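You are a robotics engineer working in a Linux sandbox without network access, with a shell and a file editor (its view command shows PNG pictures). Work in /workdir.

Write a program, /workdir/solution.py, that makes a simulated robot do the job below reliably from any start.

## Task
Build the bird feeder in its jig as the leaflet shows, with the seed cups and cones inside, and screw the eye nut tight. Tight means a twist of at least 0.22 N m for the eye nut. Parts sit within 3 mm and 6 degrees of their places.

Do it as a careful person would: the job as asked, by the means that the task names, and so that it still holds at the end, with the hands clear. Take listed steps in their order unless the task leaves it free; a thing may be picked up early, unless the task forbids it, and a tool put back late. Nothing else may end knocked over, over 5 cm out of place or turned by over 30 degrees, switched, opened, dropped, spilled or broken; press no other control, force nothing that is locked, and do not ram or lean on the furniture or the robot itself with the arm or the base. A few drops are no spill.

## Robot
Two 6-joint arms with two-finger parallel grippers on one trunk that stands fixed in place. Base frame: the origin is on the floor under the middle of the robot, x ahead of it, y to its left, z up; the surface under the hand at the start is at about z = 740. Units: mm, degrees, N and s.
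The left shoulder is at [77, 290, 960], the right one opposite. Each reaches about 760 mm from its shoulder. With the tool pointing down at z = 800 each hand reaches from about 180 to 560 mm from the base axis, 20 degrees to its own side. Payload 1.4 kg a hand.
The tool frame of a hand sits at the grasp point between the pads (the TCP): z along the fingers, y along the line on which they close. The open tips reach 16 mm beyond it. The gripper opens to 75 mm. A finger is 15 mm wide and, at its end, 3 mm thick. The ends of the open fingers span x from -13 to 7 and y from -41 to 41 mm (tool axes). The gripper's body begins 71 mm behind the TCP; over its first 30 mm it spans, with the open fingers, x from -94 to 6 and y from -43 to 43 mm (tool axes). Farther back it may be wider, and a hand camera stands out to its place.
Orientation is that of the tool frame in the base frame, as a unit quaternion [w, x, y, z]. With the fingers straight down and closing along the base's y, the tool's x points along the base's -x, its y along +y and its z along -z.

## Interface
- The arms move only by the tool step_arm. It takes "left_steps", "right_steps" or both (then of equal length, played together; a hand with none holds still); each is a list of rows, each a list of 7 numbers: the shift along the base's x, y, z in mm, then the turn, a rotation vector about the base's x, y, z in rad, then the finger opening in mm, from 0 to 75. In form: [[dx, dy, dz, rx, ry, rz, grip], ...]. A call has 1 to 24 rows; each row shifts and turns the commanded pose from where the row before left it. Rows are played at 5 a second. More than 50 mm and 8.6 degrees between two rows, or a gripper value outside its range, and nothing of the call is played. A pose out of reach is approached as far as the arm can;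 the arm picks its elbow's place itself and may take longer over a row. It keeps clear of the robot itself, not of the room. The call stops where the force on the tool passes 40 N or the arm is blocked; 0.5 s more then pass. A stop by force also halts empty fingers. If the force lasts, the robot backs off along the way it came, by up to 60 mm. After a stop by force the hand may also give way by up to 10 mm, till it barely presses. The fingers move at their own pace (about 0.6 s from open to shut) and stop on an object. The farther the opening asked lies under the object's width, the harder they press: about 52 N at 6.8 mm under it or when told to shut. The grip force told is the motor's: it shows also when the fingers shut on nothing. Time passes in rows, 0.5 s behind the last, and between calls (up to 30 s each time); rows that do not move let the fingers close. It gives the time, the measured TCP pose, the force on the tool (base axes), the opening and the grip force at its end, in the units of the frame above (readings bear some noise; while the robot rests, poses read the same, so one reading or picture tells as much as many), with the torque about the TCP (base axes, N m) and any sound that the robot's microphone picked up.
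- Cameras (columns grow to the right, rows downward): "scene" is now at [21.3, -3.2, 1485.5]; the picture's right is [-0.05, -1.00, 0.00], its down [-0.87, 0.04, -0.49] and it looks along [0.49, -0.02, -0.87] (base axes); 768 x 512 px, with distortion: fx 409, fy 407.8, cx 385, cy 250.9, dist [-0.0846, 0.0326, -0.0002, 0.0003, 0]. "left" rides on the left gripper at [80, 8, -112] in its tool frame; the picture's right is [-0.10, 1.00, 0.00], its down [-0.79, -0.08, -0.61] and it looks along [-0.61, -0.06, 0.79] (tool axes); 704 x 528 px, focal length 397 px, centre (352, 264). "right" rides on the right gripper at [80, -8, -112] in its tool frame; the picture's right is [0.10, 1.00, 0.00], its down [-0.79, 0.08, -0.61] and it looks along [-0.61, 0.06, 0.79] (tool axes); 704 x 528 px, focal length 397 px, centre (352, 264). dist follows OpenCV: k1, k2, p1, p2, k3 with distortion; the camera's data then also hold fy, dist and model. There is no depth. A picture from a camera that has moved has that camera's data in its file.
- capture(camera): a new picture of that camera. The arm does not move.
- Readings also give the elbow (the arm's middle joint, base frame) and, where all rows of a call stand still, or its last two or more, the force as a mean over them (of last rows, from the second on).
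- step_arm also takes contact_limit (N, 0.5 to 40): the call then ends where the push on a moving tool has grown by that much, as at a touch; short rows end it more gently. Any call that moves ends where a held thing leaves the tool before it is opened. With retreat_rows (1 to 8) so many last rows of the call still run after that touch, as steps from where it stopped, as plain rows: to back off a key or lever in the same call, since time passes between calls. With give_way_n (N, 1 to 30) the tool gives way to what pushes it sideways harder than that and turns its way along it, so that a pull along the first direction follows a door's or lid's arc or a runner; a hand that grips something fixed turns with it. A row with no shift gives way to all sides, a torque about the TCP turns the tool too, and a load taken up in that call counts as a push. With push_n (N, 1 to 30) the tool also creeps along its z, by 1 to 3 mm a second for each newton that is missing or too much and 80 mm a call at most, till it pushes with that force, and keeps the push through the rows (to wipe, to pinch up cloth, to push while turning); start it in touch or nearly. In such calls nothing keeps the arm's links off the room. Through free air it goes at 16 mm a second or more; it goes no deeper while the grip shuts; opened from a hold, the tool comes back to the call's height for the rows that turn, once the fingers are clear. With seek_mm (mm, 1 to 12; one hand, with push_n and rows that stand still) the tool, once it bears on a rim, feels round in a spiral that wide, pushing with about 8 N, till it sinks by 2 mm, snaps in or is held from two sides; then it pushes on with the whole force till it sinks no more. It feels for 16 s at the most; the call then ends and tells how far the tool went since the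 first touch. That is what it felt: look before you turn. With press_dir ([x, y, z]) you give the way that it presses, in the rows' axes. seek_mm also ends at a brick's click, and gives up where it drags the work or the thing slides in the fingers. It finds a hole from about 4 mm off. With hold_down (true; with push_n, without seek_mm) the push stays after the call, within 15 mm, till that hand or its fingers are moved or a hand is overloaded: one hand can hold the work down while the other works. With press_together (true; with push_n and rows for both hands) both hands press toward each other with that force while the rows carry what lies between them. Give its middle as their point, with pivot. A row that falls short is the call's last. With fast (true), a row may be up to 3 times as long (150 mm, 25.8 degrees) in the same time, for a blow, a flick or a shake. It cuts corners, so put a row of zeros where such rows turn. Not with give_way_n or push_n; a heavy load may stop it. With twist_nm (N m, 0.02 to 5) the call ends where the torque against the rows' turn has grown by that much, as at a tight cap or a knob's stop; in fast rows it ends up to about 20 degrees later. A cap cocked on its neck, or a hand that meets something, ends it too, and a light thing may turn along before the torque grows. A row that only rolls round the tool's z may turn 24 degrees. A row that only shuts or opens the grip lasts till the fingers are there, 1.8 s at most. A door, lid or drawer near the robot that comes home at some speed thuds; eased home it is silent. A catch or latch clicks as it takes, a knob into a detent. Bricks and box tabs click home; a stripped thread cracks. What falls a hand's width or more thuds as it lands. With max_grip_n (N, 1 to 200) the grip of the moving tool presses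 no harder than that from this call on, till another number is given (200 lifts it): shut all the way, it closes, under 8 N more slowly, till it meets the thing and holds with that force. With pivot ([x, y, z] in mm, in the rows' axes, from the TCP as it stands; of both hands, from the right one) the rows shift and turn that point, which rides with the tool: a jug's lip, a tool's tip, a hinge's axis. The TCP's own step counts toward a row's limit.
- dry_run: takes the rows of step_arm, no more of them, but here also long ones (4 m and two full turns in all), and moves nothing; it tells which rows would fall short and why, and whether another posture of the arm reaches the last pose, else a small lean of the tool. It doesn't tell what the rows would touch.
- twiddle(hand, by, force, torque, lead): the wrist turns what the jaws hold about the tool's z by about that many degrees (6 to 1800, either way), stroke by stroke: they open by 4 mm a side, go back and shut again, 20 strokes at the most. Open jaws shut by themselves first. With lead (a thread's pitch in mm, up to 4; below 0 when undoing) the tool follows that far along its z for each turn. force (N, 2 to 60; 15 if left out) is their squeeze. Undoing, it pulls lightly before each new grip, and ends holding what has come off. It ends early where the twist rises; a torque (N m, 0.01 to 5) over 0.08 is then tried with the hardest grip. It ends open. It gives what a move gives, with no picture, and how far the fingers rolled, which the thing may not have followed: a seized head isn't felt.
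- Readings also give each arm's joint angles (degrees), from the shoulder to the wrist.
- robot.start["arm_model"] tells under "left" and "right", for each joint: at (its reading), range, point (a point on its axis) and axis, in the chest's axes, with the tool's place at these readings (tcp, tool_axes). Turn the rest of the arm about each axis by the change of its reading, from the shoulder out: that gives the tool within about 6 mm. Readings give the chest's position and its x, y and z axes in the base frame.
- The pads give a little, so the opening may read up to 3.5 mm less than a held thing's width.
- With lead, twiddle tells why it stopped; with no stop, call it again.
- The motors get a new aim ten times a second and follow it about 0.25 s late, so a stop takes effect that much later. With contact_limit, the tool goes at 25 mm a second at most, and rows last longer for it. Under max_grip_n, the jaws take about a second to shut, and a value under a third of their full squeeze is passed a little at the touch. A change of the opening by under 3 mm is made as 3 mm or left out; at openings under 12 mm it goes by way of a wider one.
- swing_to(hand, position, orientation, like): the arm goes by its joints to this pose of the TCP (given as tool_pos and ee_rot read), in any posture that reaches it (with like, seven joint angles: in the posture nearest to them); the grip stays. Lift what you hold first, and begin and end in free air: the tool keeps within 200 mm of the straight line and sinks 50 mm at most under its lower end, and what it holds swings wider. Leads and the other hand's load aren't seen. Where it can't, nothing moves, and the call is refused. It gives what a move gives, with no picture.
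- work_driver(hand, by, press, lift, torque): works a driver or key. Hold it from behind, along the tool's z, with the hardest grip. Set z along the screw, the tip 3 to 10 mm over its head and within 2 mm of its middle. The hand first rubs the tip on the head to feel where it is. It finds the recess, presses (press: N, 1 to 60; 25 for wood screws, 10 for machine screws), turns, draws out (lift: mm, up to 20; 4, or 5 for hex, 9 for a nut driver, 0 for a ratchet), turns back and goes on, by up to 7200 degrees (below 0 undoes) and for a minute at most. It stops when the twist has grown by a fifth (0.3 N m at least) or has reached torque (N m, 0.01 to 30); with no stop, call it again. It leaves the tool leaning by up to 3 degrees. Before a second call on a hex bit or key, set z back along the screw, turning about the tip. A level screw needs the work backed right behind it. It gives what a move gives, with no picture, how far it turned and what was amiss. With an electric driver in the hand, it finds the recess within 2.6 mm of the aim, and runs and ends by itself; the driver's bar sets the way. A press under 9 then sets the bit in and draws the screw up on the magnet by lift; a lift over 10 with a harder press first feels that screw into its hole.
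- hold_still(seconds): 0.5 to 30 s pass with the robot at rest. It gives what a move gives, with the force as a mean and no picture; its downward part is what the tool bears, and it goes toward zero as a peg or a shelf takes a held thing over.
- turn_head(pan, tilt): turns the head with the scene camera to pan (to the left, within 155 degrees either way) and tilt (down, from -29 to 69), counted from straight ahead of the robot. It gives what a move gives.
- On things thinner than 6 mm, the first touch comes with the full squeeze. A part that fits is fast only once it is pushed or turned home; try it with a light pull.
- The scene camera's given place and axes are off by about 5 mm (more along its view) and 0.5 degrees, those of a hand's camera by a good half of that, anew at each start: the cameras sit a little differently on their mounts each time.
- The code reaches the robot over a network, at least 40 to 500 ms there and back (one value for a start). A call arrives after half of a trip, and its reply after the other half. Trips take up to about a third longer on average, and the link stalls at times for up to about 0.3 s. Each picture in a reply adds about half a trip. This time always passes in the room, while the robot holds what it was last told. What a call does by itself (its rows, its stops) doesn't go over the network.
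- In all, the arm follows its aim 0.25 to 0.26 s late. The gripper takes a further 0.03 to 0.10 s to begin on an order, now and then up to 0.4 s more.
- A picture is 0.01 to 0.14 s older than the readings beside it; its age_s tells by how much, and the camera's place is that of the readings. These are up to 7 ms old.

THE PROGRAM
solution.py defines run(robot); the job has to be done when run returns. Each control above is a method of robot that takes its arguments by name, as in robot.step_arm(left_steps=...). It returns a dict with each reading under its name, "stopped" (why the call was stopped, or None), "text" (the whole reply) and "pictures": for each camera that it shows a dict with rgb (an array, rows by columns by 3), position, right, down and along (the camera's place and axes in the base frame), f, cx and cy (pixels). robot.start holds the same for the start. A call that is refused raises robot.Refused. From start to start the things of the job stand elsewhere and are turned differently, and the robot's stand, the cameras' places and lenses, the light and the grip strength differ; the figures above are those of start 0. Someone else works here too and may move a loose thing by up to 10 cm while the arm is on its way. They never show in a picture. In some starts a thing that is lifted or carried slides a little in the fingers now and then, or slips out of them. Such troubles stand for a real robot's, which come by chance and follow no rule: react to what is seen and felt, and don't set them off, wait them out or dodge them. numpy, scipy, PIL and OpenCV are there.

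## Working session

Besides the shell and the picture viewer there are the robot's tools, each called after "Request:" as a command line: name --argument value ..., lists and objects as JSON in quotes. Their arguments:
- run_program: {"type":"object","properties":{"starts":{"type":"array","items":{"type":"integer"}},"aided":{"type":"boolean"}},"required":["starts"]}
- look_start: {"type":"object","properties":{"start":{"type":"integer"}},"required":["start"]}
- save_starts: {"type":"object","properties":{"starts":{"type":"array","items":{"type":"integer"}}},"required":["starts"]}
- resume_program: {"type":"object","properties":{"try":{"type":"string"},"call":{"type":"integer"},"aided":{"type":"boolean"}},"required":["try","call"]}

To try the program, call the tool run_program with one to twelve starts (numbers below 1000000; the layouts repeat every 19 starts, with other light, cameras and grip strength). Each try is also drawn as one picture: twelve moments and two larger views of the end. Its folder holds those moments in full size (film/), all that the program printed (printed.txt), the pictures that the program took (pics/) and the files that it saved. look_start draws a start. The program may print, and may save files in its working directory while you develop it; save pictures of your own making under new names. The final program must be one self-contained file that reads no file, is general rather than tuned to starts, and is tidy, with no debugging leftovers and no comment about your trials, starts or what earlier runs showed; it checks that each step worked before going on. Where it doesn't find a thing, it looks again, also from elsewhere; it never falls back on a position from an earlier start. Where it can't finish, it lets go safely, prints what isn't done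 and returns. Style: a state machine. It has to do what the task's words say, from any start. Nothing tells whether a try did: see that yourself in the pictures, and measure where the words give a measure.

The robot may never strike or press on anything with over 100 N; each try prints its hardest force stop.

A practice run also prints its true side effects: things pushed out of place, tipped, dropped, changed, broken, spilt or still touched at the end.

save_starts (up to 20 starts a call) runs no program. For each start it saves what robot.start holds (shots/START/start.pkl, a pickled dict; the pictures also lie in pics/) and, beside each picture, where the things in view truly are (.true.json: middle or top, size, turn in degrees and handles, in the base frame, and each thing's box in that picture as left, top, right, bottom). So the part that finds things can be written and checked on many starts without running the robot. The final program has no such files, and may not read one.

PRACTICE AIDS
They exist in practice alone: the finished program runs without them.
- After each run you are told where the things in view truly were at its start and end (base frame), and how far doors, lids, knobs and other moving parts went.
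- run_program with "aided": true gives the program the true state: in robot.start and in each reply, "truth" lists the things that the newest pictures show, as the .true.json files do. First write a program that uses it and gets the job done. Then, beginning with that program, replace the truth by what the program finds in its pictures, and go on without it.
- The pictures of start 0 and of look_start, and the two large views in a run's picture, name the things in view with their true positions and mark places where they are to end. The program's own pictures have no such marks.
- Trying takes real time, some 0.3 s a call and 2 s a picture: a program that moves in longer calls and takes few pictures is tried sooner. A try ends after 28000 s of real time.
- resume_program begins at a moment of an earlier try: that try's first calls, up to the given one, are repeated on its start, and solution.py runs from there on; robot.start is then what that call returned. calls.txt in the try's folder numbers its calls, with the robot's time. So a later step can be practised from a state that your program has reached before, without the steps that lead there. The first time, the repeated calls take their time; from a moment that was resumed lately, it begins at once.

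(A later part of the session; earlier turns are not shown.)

```bash
cd /workdir; cat src/j_build.py src/d_kit.py
```

```text
# ---------------------------------------------------------------- the job

def survey_pose(target):
    x = 0.5 * target[0] + 110
    tilt = np.degrees(np.arctan2(target[0] - x + 95, 380)) - 20
    return shift(x, target[1], 980) @ turn(Y, 180 - tilt)


class Builder:
    """The state machine; each state does one thing and returns the next state."""

    MOST_TROUBLES, MOST_ROUNDS, MOST_STROKES = 8, 30, 70

    def __init__(self, robot):
        self.robot = robot
        self.drive = Drive(robot)
        self.world = World(robot, self.drive)
        self.hands = Hands(self.drive, self.world)
        self.seat = self.part = self.leg = self.fitting = self.screwing = self.blocked = None
        self.scans, self.troubles, self.rounds, self.tight = [], 0, 0, False

    def run(self, state):
        while state:
            try:
                state = state()
            except (Trouble, self.robot.Refused) as trouble:
                print(f"Trouble: {trouble}.")
                self.troubles += 1
                state = self.recover if self.troubles <= self.MOST_TROUBLES else self.finish

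    def open_seats(self):
        taken = [part.seat for part in self.world.parts]
        return [seat for step in LEAFLET_STEPS for seat in step if seat not in taken]

    # ---- finding things

    def wake(self):
        for arm in self.drive.arms:
            self.hands.park(arm)
        for pan, tilt in ((0, 60), (0, 52), (15, 60), (-15, 60), (0, 68)):
            if self.world.find_kit(self.world.capture("scene")):
                for arm in self.drive.arms:
                    self.world.calibrate_mount(arm)
                return self.survey
            self.robot.turn_head(pan=pan, tilt=tilt)
        print("The jig was not found.")
        return self.finish

    def table_places(self, step):
        places = apply(self.world.kit, np.array(list(itertools.product(range(-215, 160, step), range(-560, 560, step), [0]))))
        floor = self.world.floor()
        return np.c_[places[:, :2], floor.heights[floor.cells(places)] + 10]

    def scan_from(self, arm):
        self.world.look([arm])
        self.scans.append(self.world.scan(self.world.views[arm], arm.hand))

    def survey(self):
        """Looks over the whole table."""
        world, hands = self.world, self.hands
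        for arm in self.drive.arms:
            hands.park(arm)
        view = world.capture("scene")
        view.cov = spread(8, 1.5)
        world.locate(view, world.bodies())
        self.scans = [world.scan(view, "scene")]
        for arm, x in itertools.product(self.drive.arms, (-110, 100)):
            if hands.try_go(arm, survey_pose(apply(world.kit, np.array([x, -SIDE[arm.hand] * 280, 0])))):
                self.scan_from(arm)
        world.confirm(self.scans)
        return self.search

    def search(self):
        """Looks for the missing parts in the pictures; then also from nearby, where one may be or least has been seen."""
        world, places, visited = self.world, self.table_places(20), np.zeros((0, 3))
        for _ in range(10):
            guess = world.take_stock(self.scans, self.table_places(5))
            if not world.missing:
                break
            neighbours = np.linalg.norm(places[:, None, :2] - places[:, :2], axis=2) < 70
            unseen = neighbours @ np.exp(-2 * sum(scan.sharpness(places) for scan in self.scans))
            targets = ([apply(guess.pose, guess.shape.centre)] if guess else []) + list(places[np.argsort(-unseen)])
            target = next(each for each in targets if np.linalg.norm(visited - each, axis=1).min(initial=np.inf) > 60)
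            visited = np.vstack([visited, target])
            for arm in self.drive.arms[::1 if target[1] > 0 else -1]:
                if self.hands.watch(arm, target + SPHERE[:40] * (30, 30, 4), Z, distances=(230, 300, 380)):
                    self.scan_from(arm)
                    break
        self.scans = []
        return self.choose

    # ---- planning

    def grasps(self, kind):
        """The grasps of a kind; after troubles their costs are blurred, so that another one gets its turn."""
        poses, widths, costs = kind.grasps
        return [poses, widths, costs + 1.5 * self.troubles * RNG.random(len(costs))]

    def source(self, part, room):
        corners = apply(part.pose, part.shape.corners)
        pose = moved(part.pose, np.clip(room.ground(corners) - corners[:, 2].min(), 0, 2) * Z)
        return Spot(room, part.kind, self.grasps(part.kind), [pose], part.way, max(part.travel, 6))

    def target(self, room, grasps):
        seat, kit = self.seat, self.world.kit
        nose = shift(*seat.nose)
        poses = [kit @ seat.pose @ nose @ turn(X, -roll) @ turn(Z, spin) @ inverse(nose) for roll in seat.rolls for spin in seat.spins]
        costs = np.repeat(0.3 * np.array(seat.rolls), len(seat.spins))
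        return Spot(room, seat.kind, grasps, poses, kit[:3, :3] @ seat.way, seat.travel, (4, 2), seat.stops, costs)

    def free_places(self, part):
        """Where the part can be laid without being in the way of the perches or of the part that it has blocked."""
        kit = self.world.kit
        kept = [Body(PERCH.shape, kit @ moved(seat.pose, -40 * seat.way)) for seat in self.open_seats() if seat.kind is PERCH]
        places = self.world.floor([part], kept).free_places(part.kind, part.kind.rests, kit)
        return [(cost + self.rounds * RNG.random(), pose) for cost, pose in places
                if not self.blocked or self.nearness(self.blocked, Body(part.shape, pose)) > 20]

    def nearness(self, leg, body):
        return min(hold.nearness(self.seat.kind.shape, body) for hold in (leg.first, leg.last))

    def candidates(self):
        """The loose parts that suit the seat, the nearest to the jig first.

        That one is the only choice if it lies on the jig, or is a slat, which the growing roof would shut in.
        """
        offsets = {part: abs((inverse(self.world.kit) @ part.pose)[:2, 3]).max()
                   for part in self.world.loose() if part.kind is self.seat.kind}
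        parts = sorted(offsets, key=offsets.get)
        return parts[:1] if parts and (offsets[parts[0]] < 110 or parts[0].kind is SLAT and self.troubles < 3) else parts

    def detour(self, part, source, room, target):
        """A first leg for a part that no hand can bring straight to its seat: to the other hand, or to the mat."""
        arms = self.drive.arms
        finders = (lambda: best_relay(arms, source, room, self.free_places(part), target),
                   lambda: best_handover(arms, source, room, target))
        return next(filter(None, (finder() for finder in finders[::-1 if part.kind.long else 1])), None)

    def choose(self):
        """Picks the next seat of the leaflet, and the part and hold that suit it best."""
        world, arms, seats = self.world, self.drive.arms, self.open_seats()
        if not seats:
            return self.reach_nut
        if seats[0] is not self.seat:
            self.seat, self.troubles, self.rounds = seats[0], 0, 0
        self.count_round()
        self.blocked, self.leg, world.margin = None, None, 3.0 / (1 + self.troubles)
        parts = self.candidates()
        if not parts:
            raise Trouble(f"no {self.seat.kind.name} is in sight")
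        target = self.target(world.room(None, parts if len(parts) == 1 else ()), self.grasps(self.seat.kind))
        for part in parts:
            leg = best_transfer(arms, self.source(part, world.room(None, [part])), target, self.leg.cost - 5 if self.leg else 22)
            if leg:
                self.part, self.leg = part, leg
        return self.take if self.leg and self.leg.cost < 9 else self.make_way

    def make_way(self):
        """Plans as if no other part lay about; if one is then in the way, it is put aside first."""
        world, arms, direct = self.world, self.drive.arms, self.leg
        rooms = [world.room(None, [part, *world.strays()]) for part in self.candidates()]
        options = [(part, self.source(part, room), room) for part, room in zip(self.candidates(), rooms)]
        target = self.target(rooms[0], self.grasps(self.seat.kind))
        finders = (lambda part, source, room: best_transfer(arms, source, target, direct.cost - 4 if direct else 22),
                   lambda part, source, room: self.detour(part, source, room, target),
                   lambda part, source, room: best_relay(arms, source, room, self.free_places(part)))
        plans = ((finder(*option), option[0]) for finder in finders[:1 if direct else 3] for option in options)
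        leg, part = next((plan for plan in plans if plan[0]), (direct, self.part))
        if not leg:
            raise Trouble(f"no way was found to take a {self.seat.kind.name}")
        blockers = [other for other in world.strays() if other is not part and self.nearness(leg, other) < world.margin + 1]
        if leg is direct or not blockers:
            self.leg, self.part = leg, part
            return self.take
        self.blocked = leg
        for blocker in blockers:
            room = world.room(None, [blocker])
            aside = best_relay(arms, self.source(blocker, room), room, self.free_places(blocker))
            if aside:
                self.leg, self.part = aside, blocker
                return self.take
        self.blocked = None
        if not direct:
            raise Trouble(f"the {blockers[0].kind.name} is in the way and can't be moved")
        return self.take

    def count_round(self):
        self.rounds += 1
        if self.rounds > self.MOST_ROUNDS:
            self.troubles = self.MOST_TROUBLES
            raise Trouble(f"the {self.seat.kind.name} gets no nearer to its seat")

    def carry(self):
        """Decides where the part in hand goes next, as it is truly held."""
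        self.count_round()
        part, arms = self.part, self.drive.arms
        room = self.world.room(None, [part])
        held, self.leg = InHand(part, arms), None
        if not self.blocked and self.troubles % 3 != 2:
            self.leg = best_transfer(arms, held, self.target(room, held.grasps), 40)
            if self.leg:
                return self.fit
            self.leg = self.detour(part, held, room, self.target(room, self.grasps(part.kind)))
        self.leg = self.leg or best_relay(arms, held, room, self.free_places(part))
        if not self.leg:
            raise Trouble(f"the {part.kind.name} can't be put anywhere as it is held")
        return self.hand_over if self.leg.taker else self.set_down

    # ---- doing

    def take(self):
        hold = self.leg.first
        if not self.hands.grasp(self.part, hold):
            self.drive.set_grip(hold.arm, AJAR)
            return self.choose
        self.hands.lift(self.part, hold)
        return self.carry

    def hand_over(self):
        self.hands.hand_over(self.part, self.leg.second, self.leg.taker)
        return self.carry

    def set_down(self):
        self.hands.set_down(self.part, self.leg.second)
        self.troubles += self.troubles % 3 == 2
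        return self.choose

    def fit(self):
        part, hold = self.part, self.leg.second
        eyes = self.hands.bring(part, hold, self.world.kit[:3, :3] @ self.seat.way)
        self.hands.see(eyes, part)
        if max(gap(hold.grasp, inverse(part.in_hand))) > 4:
            return self.carry
        self.fitting = Fitting(self.hands, part, self.seat, hold, eyes)
        self.fitting.run()
        part.travel, part.way = self.seat.travel, self.fitting.way
        self.hands.let_go(part, hold)
        return self.check

    def check(self):
        fitting = self.fitting
        self.hands.see(fitting.eyes, self.part)
        self.drive.set_grip(fitting.arm, AJAR)
        if not fitting.seated():
            raise Trouble(f"the {self.part.kind.name} is not quite in its seat")
        print(f"A {self.part.kind.name} is in.")
        return self.choose

    def reach_nut(self):
        nut = next(part for part in self.world.parts if part.kind is NUT)
        self.screwing = Screwing(self.hands, nut)
        self.screwing.approach()
        return self.run_down

    def run_down(self):
        if self.screwing.strokes > self.MOST_STROKES:
            raise Trouble("the eye nut does not come down the rod")
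        return self.run_down if self.screwing.run_down() else self.tighten

    def tighten(self):
        if not self.screwing.tighten():
            return self.run_down
        if self.screwing.height() > NUT_HOME + 3:
            raise Trouble("the eye nut binds before it is down")
        self.tight = True
        print("The eye nut is tight.")
        return self.finish

    # ---- ending

    def back_out(self, arm):
        """Gets a hand into free air; it keeps the part that it holds."""
        part = self.hands.held(arm)
        if part and arm.width < EMPTY:
            self.world.lose(part)
        elif not part and arm.grip == 0:
            self.drive.set_grip(arm, arm.width + 14)
        self.hands.leave(arm)
        if not self.hands.held(arm):
            self.drive.set_grip(arm, AJAR)

    def recover(self):
        """Goes on from what the hands still hold, or else from a new look at the table."""
        for arm in self.drive.arms:
            self.back_out(arm)
        return self.carry if self.part and self.part.holder else self.survey if self.world.kit is not None else self.wake

    def lay_aside(self, arm):
        part = self.hands.held(arm)
        if part:
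            leg = best_relay(self.drive.arms, InHand(part, self.drive.arms), self.world.room(None, [part]), self.free_places(part))
            if leg:
                self.hands.set_down(part, leg.second)

    def finish(self):
        """Leaves the hands empty and clear of the feeder, and tells what is not done."""
        self.blocked = None
        for action, arm in itertools.product((self.back_out, self.lay_aside, self.hands.park), self.drive.arms):
            try:
                action(arm)
            except (Trouble, self.robot.Refused) as trouble:
                print(f"Trouble: {trouble}.")
        left = [f"put in a {seat.kind.name}" for seat in self.open_seats()] + ["tighten the eye nut"] * (not self.tight)
        print("Not done: " + "; ".join(left) + "." if left else "The bird feeder is built.")
        return None


# ---------------------------------------------------------------- the kit; its origin is the middle of the base's top

TABLE_HEIGHT = 740.0
MAT_TOP, TABLE_TOP, ROD_TOP, ROOF_PITCH = -30.0, -38.0, 146.7, 22.0
LEAD_IN, THREAD_PITCH, NUT_HOME, EYE = 4.3, 1.0, 133.6, 28.7
SIGNS = (-1, 1)


def roof(x):
    return 107.0 - abs(x) * np.tan(np.radians(ROOF_PITCH))


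def on_roof(x):
    return shift(x, 0, roof(x)) @ turn(Y, np.sign(x) * ROOF_PITCH)


def mirrored(*outline):
    return [(sign * x, z) for sign in SIGNS for x, z in outline]


BASE = Shape(
    (box(both(70.1), both(95.1), (-20, 0)),
     *[box(both(20.2), (s * 71.8, s * 84.2), (-18, 0)) for s in SIGNS],
     *[rod(15.3, (-15, 0), shift(s * 32), 32) for s in SIGNS],
     *[box((s * 45, s * 70.1), (t * 39.8, t * 50.2), (-15.1, -4.7)) for s in SIGNS for t in SIGNS]),
    rod(2.9, (0, ROD_TOP)), *[rod(2.9, (0, 15.7), shift(0, s * 45)) for s in SIGNS])
JIG_AND_RACKS = Shape(
    box(both(78.2), both(103.1), (MAT_TOP, -20)),
    *[(box((s * 50.2, s * 78.2), (t * 75.1, t * 103.1), (-20, -12)),
       box((s * 50.2, s * 70.1), (t * 75.1, t * 95.1), (-20, -12))) for s in SIGNS for t in SIGNS],
    box((-35.3, 115.3), (-215.8, -134.2), (MAT_TOP, -14)),
    *[box((x - 5, x + 5), (122, 400), (MAT_TOP, -22)) for x in (-15, 95)],
    *[box((x - 3.9, x + 3.9), (125, 284.6), (MAT_TOP, -22)) for x in (-145.5, -110.5)],
    *[box((x - 8, x + 8), (-375, -235), (MAT_TOP, -20)) for x in (0, 80)],
    *[box((x - 8, x + 8), (y + t * 3.5, y + t * 9.7), (-20, -11)) for x in (0, 80) for y in (-255, -305) for t in SIGNS],
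    *[rod(2.5, (MAT_TOP, -16), shift(-115, y)) for y in (-160.3, -230.3)])
MAT = Shape(box((-190, 149.7), both(409.7), (TABLE_TOP, MAT_TOP)), spacing=4)
TABLE = Shape(box((-220, 500), both(900), (TABLE_TOP - 100, TABLE_TOP)))
LEAFLET = Shape(box((165, 400), (-330, 330), (TABLE_TOP, 40)), box((200, 400), (-330, 330), (40, 130)),
                box((240, 400), (-330, 330), (130, 260)))

TURNED = [turn(Z, angle) for angle in (0, 180)]
ROUND = [turn(Z, angle) for angle in range(0, 360, 15)]


def pinches(points, width, cost=0.0, axes=np.eye(4), depths=(0, 6, 10)):
    """Places where the pads can take a part, closing along y of the given axes."""
    return [(shift(*point) @ axes, width, cost + 0.02 * abs(point[0]), depths) for point in points]


@dataclass(eq=False)
class Kind:
    """One kind of part: its shape, the turns that leave it alike, how it can be held and how it can lie."""
    name: str
    shape: Shape
    twins: list
    pinches: list
    rests: list
    tones: tuple
    squeeze: float = 200

    @property
    def long(self):
        return self.shape.radius > 50

    @property
    def round(self):
        return len(self.twins) >= len(ROUND)

    @cached_property
    def template(self):
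        """A few points on the edges (place, direction, face normals, whether round), and a few inside."""
        place, tangent, _, first, second, smooth, length, _ = self.shape.outline
        chosen = RNG.choice(len(place), 130, p=length / length.sum())
        direction = np.where(smooth[:, None], unit(first + second), tangent)
        inner = RNG.uniform(self.shape.corners.min(0), self.shape.corners.max(0), (600, 3))
        inner = inner[self.shape.distance(inner) < -1.5][:24]
        return *[column[chosen].astype(np.float32) for column in (place, direction, first, second)], smooth[chosen], inner

    @cached_property
    def grasps(self):
        """Poses of the tool in the part's frame, with the width held and how poor the hold is."""
        found = []
        for pinch, width, cost, depths in self.pinches:
            for depth, lean, flip in itertools.product(depths, range(0, 360, 10), TURNED):
                pose = pinch @ turn(Y, lean) @ flip @ shift(2.5 - 0.2 * depth, 0, -depth)
                if gripper(width + 2).distance(apply(inverse(pose), self.shape.skin)).min() > 0:
                    found.append((pose, width, cost + 0.1 * depth))
        return [np.array(column) for column in zip(*found)]


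# Tones: red over green and green over blue (as logarithms, less those of the mat), and how busy the texture is,
# each as a mean and a spread.
WOOD = (((0.37, 0.44, 0.05), (0.06, 0.06, 0.1)),)
RED = (((0.97, 0.2, 0.03), (0.15, 0.1, 0.1)),)
GREEN = (((-0.37, 0.35, 0.03), (0.1, 0.08, 0.1)),)
SEEDS = (((0.28, 0.5, 0.11), (0.06, 0.08, 0.05)),)
PAPER = (((0.13, 0.19, 0.03), (0.06, 0.08, 0.04)), ((0.21, 0.41, 0.035), (0.04, 0.06, 0.02)))
STEEL = (((0.08, 0.1, 0.15), (0.1, 0.12, 0.08)), ((0.19, 0.24, 0.07), (0.05, 0.06, 0.06)))
BACKGROUND = (((0.26, 0.39, 0.01), (0.035, 0.04, 0.02)), ((0, 0, 0.01), (0.04, 0.05, 0.02)))

ACROSS = turn(X, 90)
PERCH = Kind("perch", Shape(box(both(33), both(5), both(5))),
             [turn(X, angle) @ end for angle in range(0, 360, 90) for end in TURNED],
             pinches([(x, 0, 0) for x in (5, 12, 18, 24)], 10, depths=(6, 10, 14))
             + pinches([(x, 0, 0) for x in (1, 8)], 10, 0.3, turn(Y, 5), (10, 15)), [np.eye(4)], WOOD)
CUP = Kind("seed cup", Shape(rod(15.1, (0, 36), sides=24), spacing=1), ROUND,
           pinches([(0, 0, z) for z in (22, 28)], 30, depths=(3, 8)), [np.eye(4), turn(Y, 90)], PAPER, 25)
CONE = Kind("cone", Shape(lathe([(13.3, 0), (17.2, 7), (18.5, 17), (17.8, 29), (14.8, 41), (10, 50), (4, 54)]), spacing=1), ROUND,
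            pinches([(0, 0, 20)], 36, depths=(2, 6)), [np.eye(4), turn(Y, 100)], SEEDS, 25)
GABLE = Kind("gable", Shape(
    (box(both(72), both(6), (0, 24.4)), *[box((s * 58.5, s * 65.7), both(6), (11.6, 24.4)) for s in SIGNS]),
    box(both(20), both(6), (-16, 0)),
    *[slab(mirrored(*pair), 6) for pair in (((58.5, 24.4), (39.9, 29.2)), ((39.9, 29.2), (32, 43.3)),
                                            ((32, 43.3), (35.9, 59.4)))],
    (slab(mirrored((35.9, 59.4), (56, 73.7), (56, roof(56)), (7.7, roof(7.7))), 6), box(both(7.7), both(6), (85.2, 104))),
    *[rod(2.9, (0, 9.1), on_roof(s * x)) for s in SIGNS for x in (19.4, 50)]), TURNED,
    pinches([(0, 0, 72), (0, 0, 55), (24, 0, 80), (42, 0, 78), (20, 0, 45), (45, 0, 13)], 12, depths=(0, 6))
    + pinches([(0, 0, -8)], 40, 2, turn(Z, 90), (6, 10)), [ACROSS], WOOD)
RAIL = Kind("side rail", Shape((box(both(94), both(3), both(13)),
                                *[box((s * 71.2, s * 85), both(3), (-13, -5.2)) for s in SIGNS])), TURNED,
            pinches([(x, 0, 4) for x in (0, 15, 28, 42, 56)], 6) + pinches([(x, 0, 0) for x in (0, 50)], 26, 2, ACROSS, (10, 13)),
            [ACROSS, np.eye(4), turn(X, 180)], RED)
BEAM = Kind("ridge beam", Shape((box(both(94), both(7), both(12)), box(both(3.5), both(3.5), both(12)),
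                                 *[box((s * 71.3, s * 84.8), both(7), (-12, -6.4)) for s in SIGNS])), TURNED,
            pinches([(x, 0, 3) for x in (0, 16, 30, 44, 58)], 14) + pinches([(x, 0, 0) for x in (0, 25, 50)], 24, 2, ACROSS, (6, 10)),
            [np.eye(4), ACROSS, turn(X, 180)], WOOD)
SLAT = Kind("roof slat", Shape((box(both(100), both(16), both(3.5)), *[rod(3.5, both(3.5), shift(s * 78)) for s in SIGNS])),
            [end @ face for end in TURNED for face in (np.eye(4), turn(X, 180))],
            pinches([(x, 0, 0) for x in (0, 20, 38, 55)], 32, depths=(8, 11, 13, 14.3)), [np.eye(4)], GREEN)
BOARD = Kind("ridge board", Shape((Convex([(x, y, z) for x in both(100) for y, z in mirrored((15, 0), (15, 12), (12, 15))]),
                                   Convex([(x, y, z) for x in both(100) for y, z in mirrored((15, 0), (0, 6))]),
                                   box(both(3.6), both(3.6), (0, 15)))), TURNED,
             pinches([(x, 0, 6) for x in (0, 18, 36, 54, 72)], 30, depths=(7, 10, 12))
             + pinches([(x, 0, 7.5) for x in (0, 25, 50)], 30, 1, depths=(14,)), [np.eye(4), turn(X, 180), ACROSS], RED)
BEAD = Kind("spacer", Shape((rod(11.1, both(5.1), sides=24), rod(3.4, both(5.1))), spacing=1),
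            [spin @ face for spin in ROUND for face in (np.eye(4), turn(X, 180))],
            pinches([(0, 0, 0)], 22, depths=(8, 11, 13)), [np.eye(4), ACROSS], WOOD)
NUT = Kind("eye nut", Shape((rod(10.5, (0, 14.2), sides=24), rod(3.6, (0, 8))), *hoop(12.5, 3.4, EYE), spacing=1), TURNED,
           pinches([(0, 0, 38)], 7, depths=(2,)) + pinches([(0, 0, EYE)], 32, 1, turn(Z, 90), (8, 12))
           + [pinch for angle in range(0, 180, 30) for pinch in pinches([(0, 0, 7)], 21, 0, turn(Z, angle), (8, 11))],
           [np.eye(4), turn(X, 104.5)], STEEL)

RACKED = ([(PERCH, shift(-127.7, 142 + 42 * k, -17), 0) for k in range(4)]
          + [(SLAT, shift(40, 142 + 60 * k, -18.5), 0) for k in range(4)]
          + [(GABLE, shift(40, y, -14), 16) for y in (-150, -200)]
          + [(RAIL, shift(40, y, -7), 9) for y in (-255, -305)])
LOOSE = (CUP, CUP, CONE, CONE, BEAM, BOARD, BEAD, NUT)


@dataclass(eq=False)
class Seat:
    """A part's place in the feeder, and the way it goes in.

    The gates are the distances short of home at which something has to enter; the nose is the point that enters first,
    or the middle of two that lie the reach to either side. It may be let go at one of the stops, rolled by one of the rolls.
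    """
    kind: Kind
    pose: np.ndarray
    way: np.ndarray
    gates: tuple
    nose: tuple
    reach: float = 0.0
    stops: tuple = (0,)
    rolls: tuple = (0,)
    spins: tuple = (0,)

    @property
    def travel(self):
        return self.gates[0]


ALONG = turn(Z, 90)
LEAFLET_STEPS = (
    [Seat(PERCH, shift(s * 81, t * 45, -10), -s * X, (22,), (-s * 33, 0, 0), stops=(0, 8, 13)) for s in (1, -1) for t in SIGNS],
    [Seat(CUP, shift(s * 32, 0, -15), -Z, (15,), (0, 0, 0), stops=(0, 7)) for s in (1, -1)],
    [Seat(CONE, shift(0, s * 45), -Z, (15.7,), (0, 0, 0)) for s in SIGNS],
    [Seat(GABLE, shift(0, s * 78), -Z, (16,), (0, 0, -16), 20) for s in (1, -1)],
    [Seat(RAIL, shift(s * 62.1, 0, 16.8) @ ALONG, -Z, (12.6, 7.8), (0, 0, -5.2), 78, (0, 4)) for s in (1, -1)],
    [Seat(BEAM, shift(0, 0, 91.6) @ ALONG, -Z, (67.1, 24.3, 5.6), (0, 0, -12), 78, (0, 15))],
    [Seat(SLAT, on_roof(x) @ shift(z=3.5) @ ALONG, -on_roof(x)[:3, 2], (9.1,), (0, 0, -3.5), 78, (0, 3.5, 6.2),
          (0, 6, 11) if x > 0 else (0,)) for x in (50, 19.4, -19.4, -50)],
    [Seat(BOARD, shift(0, 0, 108.5) @ ALONG, -Z, (32.2,), (0, 0, 6), stops=(0, 8))],
    [Seat(BEAD, shift(0, 0, 128.5), -Z, (23.2,), (0, 0, -5.1), stops=(0, 6, 12))],
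    [Seat(NUT, shift(0, 0, ROD_TOP - LEAD_IN), -Z, (LEAD_IN,), (0, 0, 0), spins=range(0, 180, 15))])
```

```bash
cd /workdir; cat src/h_plan.py
```

```text
# ---------------------------------------------------------------- planning

FREE, WIDE, CELL = 14.0, 26.0, 16.0
HAND_HULL = Convex(gripper(0).corners).corners


class Room:
    """All that a hand must keep clear of: small things as points, large ones as solids."""

    def __init__(self, bodies, solids=(), extra=()):
        self.solids = [(solid.shape, inverse(solid.pose)) for solid in solids]
        self.points = np.vstack([apply(body.pose, body.shape.skin) for body in bodies] + list(extra))
        index = (self.points / CELL).round().astype(int)
        _, first, self.cell_of = np.unique(index @ (1, 1 << 10, 1 << 20), return_index=True, return_inverse=True)
        self.cells = index[first] * CELL
        self.tree = cKDTree(self.points, 40, balanced_tree=False, compact_nodes=False)
        self.besides = np.zeros((0, 3))

    def and_part(self, shape, pose):
        """The same room with one more part in it, which counts for the hand alone."""
        room = copy.copy(self)
        room.besides = apply(pose, shape.skin)
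        return room

    def ground(self, points):
        """The height of the mat if it lies under all the points, else that of the table."""
        low = points * (1, 1, 0) + (TABLE_HEIGHT + 1) * Z
        on_mat = any(solid is MAT and solid.distance(apply(back, low)).max() < 0 for solid, back in self.solids)
        return TABLE_HEIGHT + on_mat * (MAT_TOP - TABLE_TOP)

    def clear_of(self, shape, pose, most=FREE):
        """How far the shape at this pose is from everything, up to the most that matters."""
        back, reach = inverse(pose), most + 0.87 * CELL
        near = np.linalg.norm(self.cells - apply(pose, shape.centre), axis=1) < shape.radius + reach
        near[near] = shape.distance(apply(back, self.cells[near])) < reach
        points = np.vstack([self.points[near[self.cell_of]], self.besides]) if near.any() else self.besides
        own = apply(pose, shape.wire)
        return min([shape.distance(apply(back, points)).min(initial=most)]
                   + [solid.distance(apply(place, own)).min() for solid, place in self.solids])

    def around(self, arm, q, opening, load=None, most=FREE):
        """The room left round an arm in this posture; load is (shape, pose in the tool)."""
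        pose, centres = arm.pose_at(q), ball_centres(arm.hand, q + arm.offsets)
        distances = np.min([self.tree.query(centres, distance_upper_bound=45 + most)[0]]
                           + [solid.distance(apply(place, centres)) for solid, place in self.solids], axis=0)
        nearest = min((distances - BALL_RADII)[2:].min(), self.clear_of(gripper(round(opening)), pose, most))
        return nearest if load is None else min(nearest, self.clear_of(load[0], pose @ load[1], most))

    def clearance(self, arm, pose, opening, load=None):
        """The room left round an arm with its tool at this pose, which must be within its reach."""
        q = arm.joints(pose)
        return self.around(arm, q, opening, load) if slack(q) >= -1.5 else -np.inf

    def way_out(self, arm, pose, directions, opening, load, need):
        """The end of the first straight way from the pose into free room, if need be with the tool leaning more and more."""
        start = self.clearance(arm, pose, opening, load)
        level = unit(np.cross(pose[:3, 3] - arm_base(arm.hand), Z))
        for lean, direction in itertools.product((0, 0.003), directions) if start >= need else ():
            for distance in (6, 13, 21, 30, 40, 52, 66, 82, 100, 120):
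                end = nudged(pose, np.r_[unit(direction), lean * level] * distance)
                clear = self.clearance(arm, end, opening, load)
                if clear < max(need, min(start - 1, 3)):
                    break
                if clear >= FREE and distance > 20:
                    return end
        return None


def arm_skin(arm, pose, opening):
    """Points that stand a little out from the arm with its tool at this pose; those of its links come first."""
    centres = ball_centres(arm.hand, arm.joints(pose) + arm.offsets)
    balls = centres[:, None] + SPHERE * (BALL_RADII[:, None, None] + 15)
    hand = apply(pose, gripper(round(opening)).skin)
    return [balls.reshape(-1, 3), hand, (hand[::12, None] + 15 * SPHERE[:12]).reshape(-1, 3)]


def passable(room, arm, start, end, opening, load, margin):
    """Whether the arm keeps the margin on the straight line between two postures; near a tight end, less will do."""
    count = int((abs(end - start) @ (9, 9, 7, 5, 4, 2.5)) / (margin + 10)) + 2
    ends = [room.around(arm, q, opening, load, margin + 2) - 2 for q in (start, end)]
    need = np.minimum(np.minimum(ends[0] + 3 * np.arange(count), ends[1] + 3 * np.arange(count)[::-1]), margin)
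    postures, order = np.linspace(start, end, count), np.argsort((np.arange(count) * 0.618 + 0.5) % 1)
    return all(room.around(arm, postures[k], opening, load, margin) >= need[k] for k in order)


def route(room, arm, goal, opening, load=None):
    """Postures that lead the arm from where it is to the goal posture without touching anything, or None."""
    def raised(q, height):
        pose = arm.pose_at(q)
        home = unit((arm_base(arm.hand) - pose[:3, 3]) * (1, 1, 0))
        return [arm.joints(moved(pose, height * (Z + share * home))) for share in (0, 0.8)] + [q - (0, height / 8, 0, 0, 0, 0)]

    nodes, verdicts = [arm.q, goal], {}
    for margin, heights, strays in ((WIDE, (), 0), (WIDE, (40, 90, 160), 6), (10, (), 0), (10, (25, 220), 30), (6, (60,), 40)):
        fresh = [q for end in nodes[:2] for height in heights for q in raised(end, height)]
        fresh += [arm.q + RNG.random(6) * (goal - arm.q) + RNG.normal((0, -18, -10, 0, 0, 0), (10, 12, 15, 15, 12, 25))
                  for _ in range(strays)]
        nodes += [q for q in fresh if slack(q) > 0 and room.around(arm, q, opening, load, WIDE) >= max(margin, FREE)]
        verdicts = {pair: good for pair, good in verdicts.items() if good}
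        table = np.array(nodes)
        lengths = np.linalg.norm((table[:, None] - table) * (1, 1, 1, 0.6, 0.6, 0.5), axis=2) + 6
        for _ in range(30 if margin == WIDE else 120):
            before, path = dijkstra(lengths, indices=1, return_predecessors=True)[1], [0]
            if before[0] < 0:
                break
            while path[-1] != 1:
                path.append(before[path[-1]])
            for a, b in itertools.pairwise(path):
                if (a, b) not in verdicts:
                    verdicts[a, b] = passable(room, arm, nodes[a], nodes[b], opening, load, margin)
                if not verdicts[a, b]:
                    lengths[a, b] = lengths[b, a] = np.inf
                    break
            else:
                return [nodes[k] for k in path[1:]]
    return None


def viewpoints(arm, target, distances=(230, 280), rises=(15, 30, 45, 60, 80)):
    """Tool poses within reach from which the hand's camera sees the target above the fingers."""
    aim = frame(arm.mount[:3, 3], rotation(np.radians(-19) * Y))
    poses = np.array([shift(*target) @ turn(Z, azimuth) for azimuth in range(0, 360, 20)])[:, None] @ np.array(
        [turn(Y, 90 + rise) @ turn(Z, roll) @ shift(z=-distance) @ inverse(aim)
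         for rise in rises for roll in range(-135, 181, 45) for distance in distances])
    return poses[slack(arm.joints(poses)) > 4]


def stretch(room):
    """The cost of a posture that has so many degrees left to the nearest joint limit."""
    return np.where(room >= -1, 2 * np.exp(-room.clip(-2) / 8) + 3 * np.exp(-room.clip(-2) / 2), np.inf)


def cramp(room):
    """The cost of a hold that leaves the hand so many mm of room."""
    return 6 * np.exp(-np.maximum(room, -1) / 2.5)


# ---------------------------------------------------------------- ways to hold a part

@dataclass(eq=False)
class Hold:
    """A way to hold a part at one place, with the ends of the straight ways to it for the empty and the loaded hand."""
    arm: Arm
    grasp: np.ndarray
    width: float
    part: np.ndarray
    opening: float
    empty_out: np.ndarray = None
    loaded_out: np.ndarray = None
    corner: np.ndarray = None
    stop: float = 0.0
    cost: float = 0.0

    @property
    def pose(self):
        return self.part @ self.grasp

    def outside(self, pose, loaded):
        """The end of the way out when the tool truly holds at this pose."""
        return nudged(pose, twist_between(self.pose, self.loaded_out if loaded else self.empty_out))

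    def nearness(self, shape, body):
        """How near the hand, or the part of this shape in it, comes to the body on the ways to this hold."""
        points, hand = apply(body.pose, body.shape.skin), (gripper(round(self.opening)), np.eye(4))
        load = (shape, inverse(self.grasp))
        return min(solid.distance(apply(inverse(nudged(a, twist_between(a, b) * share) @ place), points)).min()
                   for a, b, solids in ((self.pose, self.empty_out, [hand]), (self.pose, self.corner, [hand, load]),
                                        (self.corner, self.loaded_out, [hand, load]))
                   for share in np.linspace(0, 1, 5) for solid, place in solids)


class Spot:
    """A place where a part is taken or put, in one of some poses. It leaves against the way, and is free after the travel.

    The holds are worked out only as they are asked for. A grasp that is the only one may graze what is near.
    """

    def __init__(self, room, kind, grasps, poses, way=-Z, travel=0.0, gaps=(9, 6, 4), stops=(0,), costs=0.0):
        self.room, self.kind, self.grasps, self.way, self.travel, self.gaps = room, kind, grasps, np.array(way), travel, gaps
        self.poses = np.array([moved(pose, -self.way * stop) @ twin for stop in stops for pose in poses for twin in kind.twins])
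        self.stops = np.repeat(stops, len(poses) * len(kind.twins))
        self.costs = np.repeat(np.tile(np.ones(len(poses)) * costs, len(stops)), len(kind.twins)) + (self.stops > 0) + 0.2 * self.stops
        self.need = 0.5 if len(grasps[0]) > 1 else -0.7
        self.bounds, self.holds = {}, {}

    def bound(self, arm):
        """For each grasp and pose that is still in doubt, the least that its hold can cost."""
        if arm not in self.bounds:
            tools = self.poses[None] @ self.grasps[0][:, None]
            lean = np.degrees(np.arccos(-tools[..., 2, 2].clip(-1, 1)))
            ground = self.room.ground(apply(self.poses[0], self.kind.shape.corners))
            above = (tools[..., 2, :3] @ HAND_HULL.T).min(-1) + tools[..., 2, 3] - ground
            room = slack(arm.joints(tools))
            tools[..., :3, 3] += np.outer(self.stops - self.travel - 6, self.way)
            cost = stretch(np.minimum(room, slack(arm.joints(tools)))) + (lean / 45) ** 2 + cramp(above) / 2 + self.costs
            self.bounds[arm] = np.where((above > self.need) & (lean < 110), cost, np.inf)
        return self.bounds[arm]

    def lowest(self, arm):
        """For each grasp, the least that it can cost here."""
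        costs = self.bound(arm).min(1)
        for (owner, index), hold in self.holds.items():
            if owner is arm:
                costs[index] = min(costs[index], hold.cost)
        return costs

    def least(self, arm, index):
        """The least cost for this grasp, and its hold if that is settled."""
        bound, hold = self.bound(arm)[index].min(), self.holds.get((arm, index))
        return (hold.cost, hold) if hold and hold.cost <= bound + 0.5 + 0.2 * hold.cost else (bound, None)

    def check(self, arm, index):
        """Works out the cheapest hold of this grasp that is still in doubt."""
        bounds = self.bound(arm)[index]
        choice = bounds.argmin()
        hold = self.try_hold(arm, self.grasps[0][index], self.grasps[1][index], choice)
        if hold:
            hold.cost += bounds[choice]
            self.holds[arm, index] = min(hold, self.holds.get((arm, index), hold), key=lambda each: each.cost)
        bounds[choice] = np.inf

    def ranked(self, arm, limit=20.0):
        """The arm's holds here with their whole costs, the cheapest first."""
        own = self.grasps[2]
        queue = sorted((cost, index) for index, cost in enumerate(own + self.lowest(arm)) if cost < limit)
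        while queue:
            _, index = heapq.heappop(queue)
            cost, hold = self.least(arm, index)
            if hold:
                yield own[index] + cost, hold
            elif cost < limit:
                self.check(arm, index)
                heapq.heappush(queue, (own[index] + cost, index))

    def cheapest(self, arm):
        return list(itertools.islice(self.ranked(arm), 40))

    def try_hold(self, arm, grasp, width, choice):
        part, room = self.poses[choice], self.room
        pose, travel = part @ grasp, self.travel - self.stops[choice] + 4
        if room.clearance(arm, pose, width + 2 * self.gaps[-1]) < self.need:
            return None
        least = min(room.clearance(arm, moved(pose, -self.way * step), width)
                    for step in np.linspace(0, travel, int(travel / 12) + 2))
        if least < self.need:
            return None
        back, home = -pose[:3, 2], unit((arm_base(arm.hand) - pose[:3, 3]) * (1, 1, 0))
        corner = moved(pose, -self.way * travel)
        loaded = room.way_out(arm, corner, (Z - self.way, Z, Z + home, Z + back, back, *(Z + 2 * s * X for s in SIGNS)),
                              width, (self.kind.shape, inverse(grasp)), self.need - 0.3)
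        if loaded is None:
            return None
        beside = room.and_part(self.kind.shape, part)
        for rank, spare in enumerate(self.gaps):
            opening = min(width + 2 * spare, 75)
            empty = beside.way_out(arm, pose, (back, back + Z, Z, -self.way), opening, None, self.need)
            if empty is not None:
                tight = min(least, room.clearance(arm, pose, opening))
                cost = 0.7 * rank + cramp(tight)
                return Hold(arm, grasp, width, part, opening, empty, loaded, corner, self.stops[choice], cost)
        return None


class InHand(Spot):
    """The spot of a part that is held already: it has that one hold."""

    def __init__(self, part, arms):
        grasp, width = inverse(part.in_hand), part.width + 1
        super().__init__(None, part.kind, [grasp[None], np.array([width]), np.zeros(1)], [part.pose])
        self.bounds = {arm: np.full((1, 1), np.inf) for arm in arms}
        self.holds = {(part.holder, 0): Hold(part.holder, grasp, width, part.pose, width)}


@dataclass
class Leg:
    """A part's next stretch of way: its cost with all that follows, the hold at its start and the hold at its end.

    The last hold is the one with which the part will reach its goal; a taker is the other hand's hold in a hand-over.
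    """
    cost: float
    first: Hold
    second: Hold
    last: Hold
    taker: Hold = None


def best_transfer(arms, source, target, limit=30.0):
    """The cheapest leg that takes a part from one spot to another in one hand, or None."""
    own = source.grasps[2]
    queue = sorted((cost, k, index) for k, arm in enumerate(arms)
                   for index, cost in enumerate(own + source.lowest(arm) + target.lowest(arm)) if cost < limit)
    best, patience = None, 0.2
    while queue and queue[0][0] + patience < limit:
        _, k, index = heapq.heappop(queue)
        (first, taken), (second, put) = source.least(arms[k], index), target.least(arms[k], index)
        cost = own[index] + first + second
        if cost < limit and taken and put:
            best, limit = Leg(cost, taken, put, put), cost
        elif cost < limit:
            if not queue or cost <= queue[0][0] + 0.2:
                (source if put else target).check(arms[k], index)
                patience += 0.03 * bool(best)
            heapq.heappush(queue, (cost, k, index))
    return best


def best_relay(arms, source, room, places, target=None):
    """The cheapest leg to one of the places (cost, pose) on the mat, from where the part can go on to the target."""
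    kind, options = source.kind, []
    for spot, arm in itertools.product(filter(None, (source, target)), arms):
        spot.cheapest(arm)
    for cost, pose in places:
        inward = Spot(room, kind, source.grasps, [pose], costs=cost)
        legs = [(source, inward)] + ([(Spot(room, kind, target.grasps, [pose]), target)] if target else [])
        options.append((sum(min((a.grasps[2] + a.lowest(arm) + b.lowest(arm)).min() for arm in arms) for a, b in legs), legs))
    for bound, legs in sorted(options, key=lambda option: option[0])[:14]:
        first = bound < 50 and best_transfer(arms, *legs[0])
        onward = first and target and best_transfer(arms, *legs[1])
        if onward:
            return Leg(first.cost + onward.cost, first.first, first.second, onward.last)
        if first and not target:
            return first
    return None


MEETINGS = np.array([frame(place, axes) for place in itertools.product((270, 330, 390), (-150, -50, 50, 150), (900, 970, 1040))
                     for axes in Rotation.random(500, random_state=2).as_matrix()])


def hands_apart(a, b):
    """Whether two open hands keep clear of each other in these holds on one part, and as either backs out."""
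    between, skin = inverse(a.grasp) @ b.grasp, gripper(round(b.opening)).skin
    return all(gripper(round(a.opening)).distance(apply(shift(z=first) @ between @ shift(z=-second), skin[::stride])).min()
               > 7 + (first + second) / 5
               for first, second, stride in ((0, 0, 9), (0, 0, 1), (25, 0, 2), (55, 0, 2), (0, 25, 2), (0, 55, 2)))


def meet(room, kind, giver, taker):
    """Finds a place in the air where both arms can hold the part so, and completes the holds; returns its cost."""
    pair = (giver, taker)
    costs = sum(stretch(slack(hold.arm.joints(MEETINGS @ hold.grasp)) - 8) for hold in pair) + (MEETINGS[:, 2, 3] - 900) / 300
    for k in np.argsort(costs)[:30] if costs.min() < np.inf else ():
        for hold in pair:
            hold.part = MEETINGS[k]
            hold.loaded_out, hold.empty_out = hold.pose, hold.pose @ shift(z=-60)
        links = [Room([], (), arm_skin(hold.arm, hold.pose, hold.opening)[:1]) for hold in pair[::-1]]
        if all(min(room.clearance(hold.arm, pose, hold.opening, (kind.shape, inverse(hold.grasp))),
                   other.clearance(hold.arm, pose, hold.opening)) >= FREE
               for hold, other in zip(pair, links) for pose in (hold.pose, hold.empty_out)):
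            return costs[k]
    return np.inf


def best_handover(arms, source, room, target):
    """The cheapest leg on which one hand passes the part in the air to the other, which can bring it to the target."""
    kind, best = source.kind, None
    for giving, taking in (arms, arms[::-1]):
        firsts = source.cheapest(giving)
        lasts = target.cheapest(taking) if firsts else []
        pairs = sorted(((a + b, first, last, twin) for a, first in firsts for b, last in lasts for twin in kind.twins[::len(kind.twins) // 8 or 1]),
                       key=lambda pair: pair[0])
        tries = 0
        for cost, first, last, twin in pairs:
            if best and cost > best.cost - 1 or tries > 12:
                break
            giver = Hold(giving, first.grasp, first.width, None, first.width + 14)
            taker = Hold(taking, twin @ last.grasp, last.width, None, last.width + 18)
            if hands_apart(giver, taker):
                cost, tries = cost + meet(room, kind, giver, taker), tries + 1
                if cost < (best.cost if best else np.inf):
                    best = Leg(cost, first, giver, last, taker)
    return best
```

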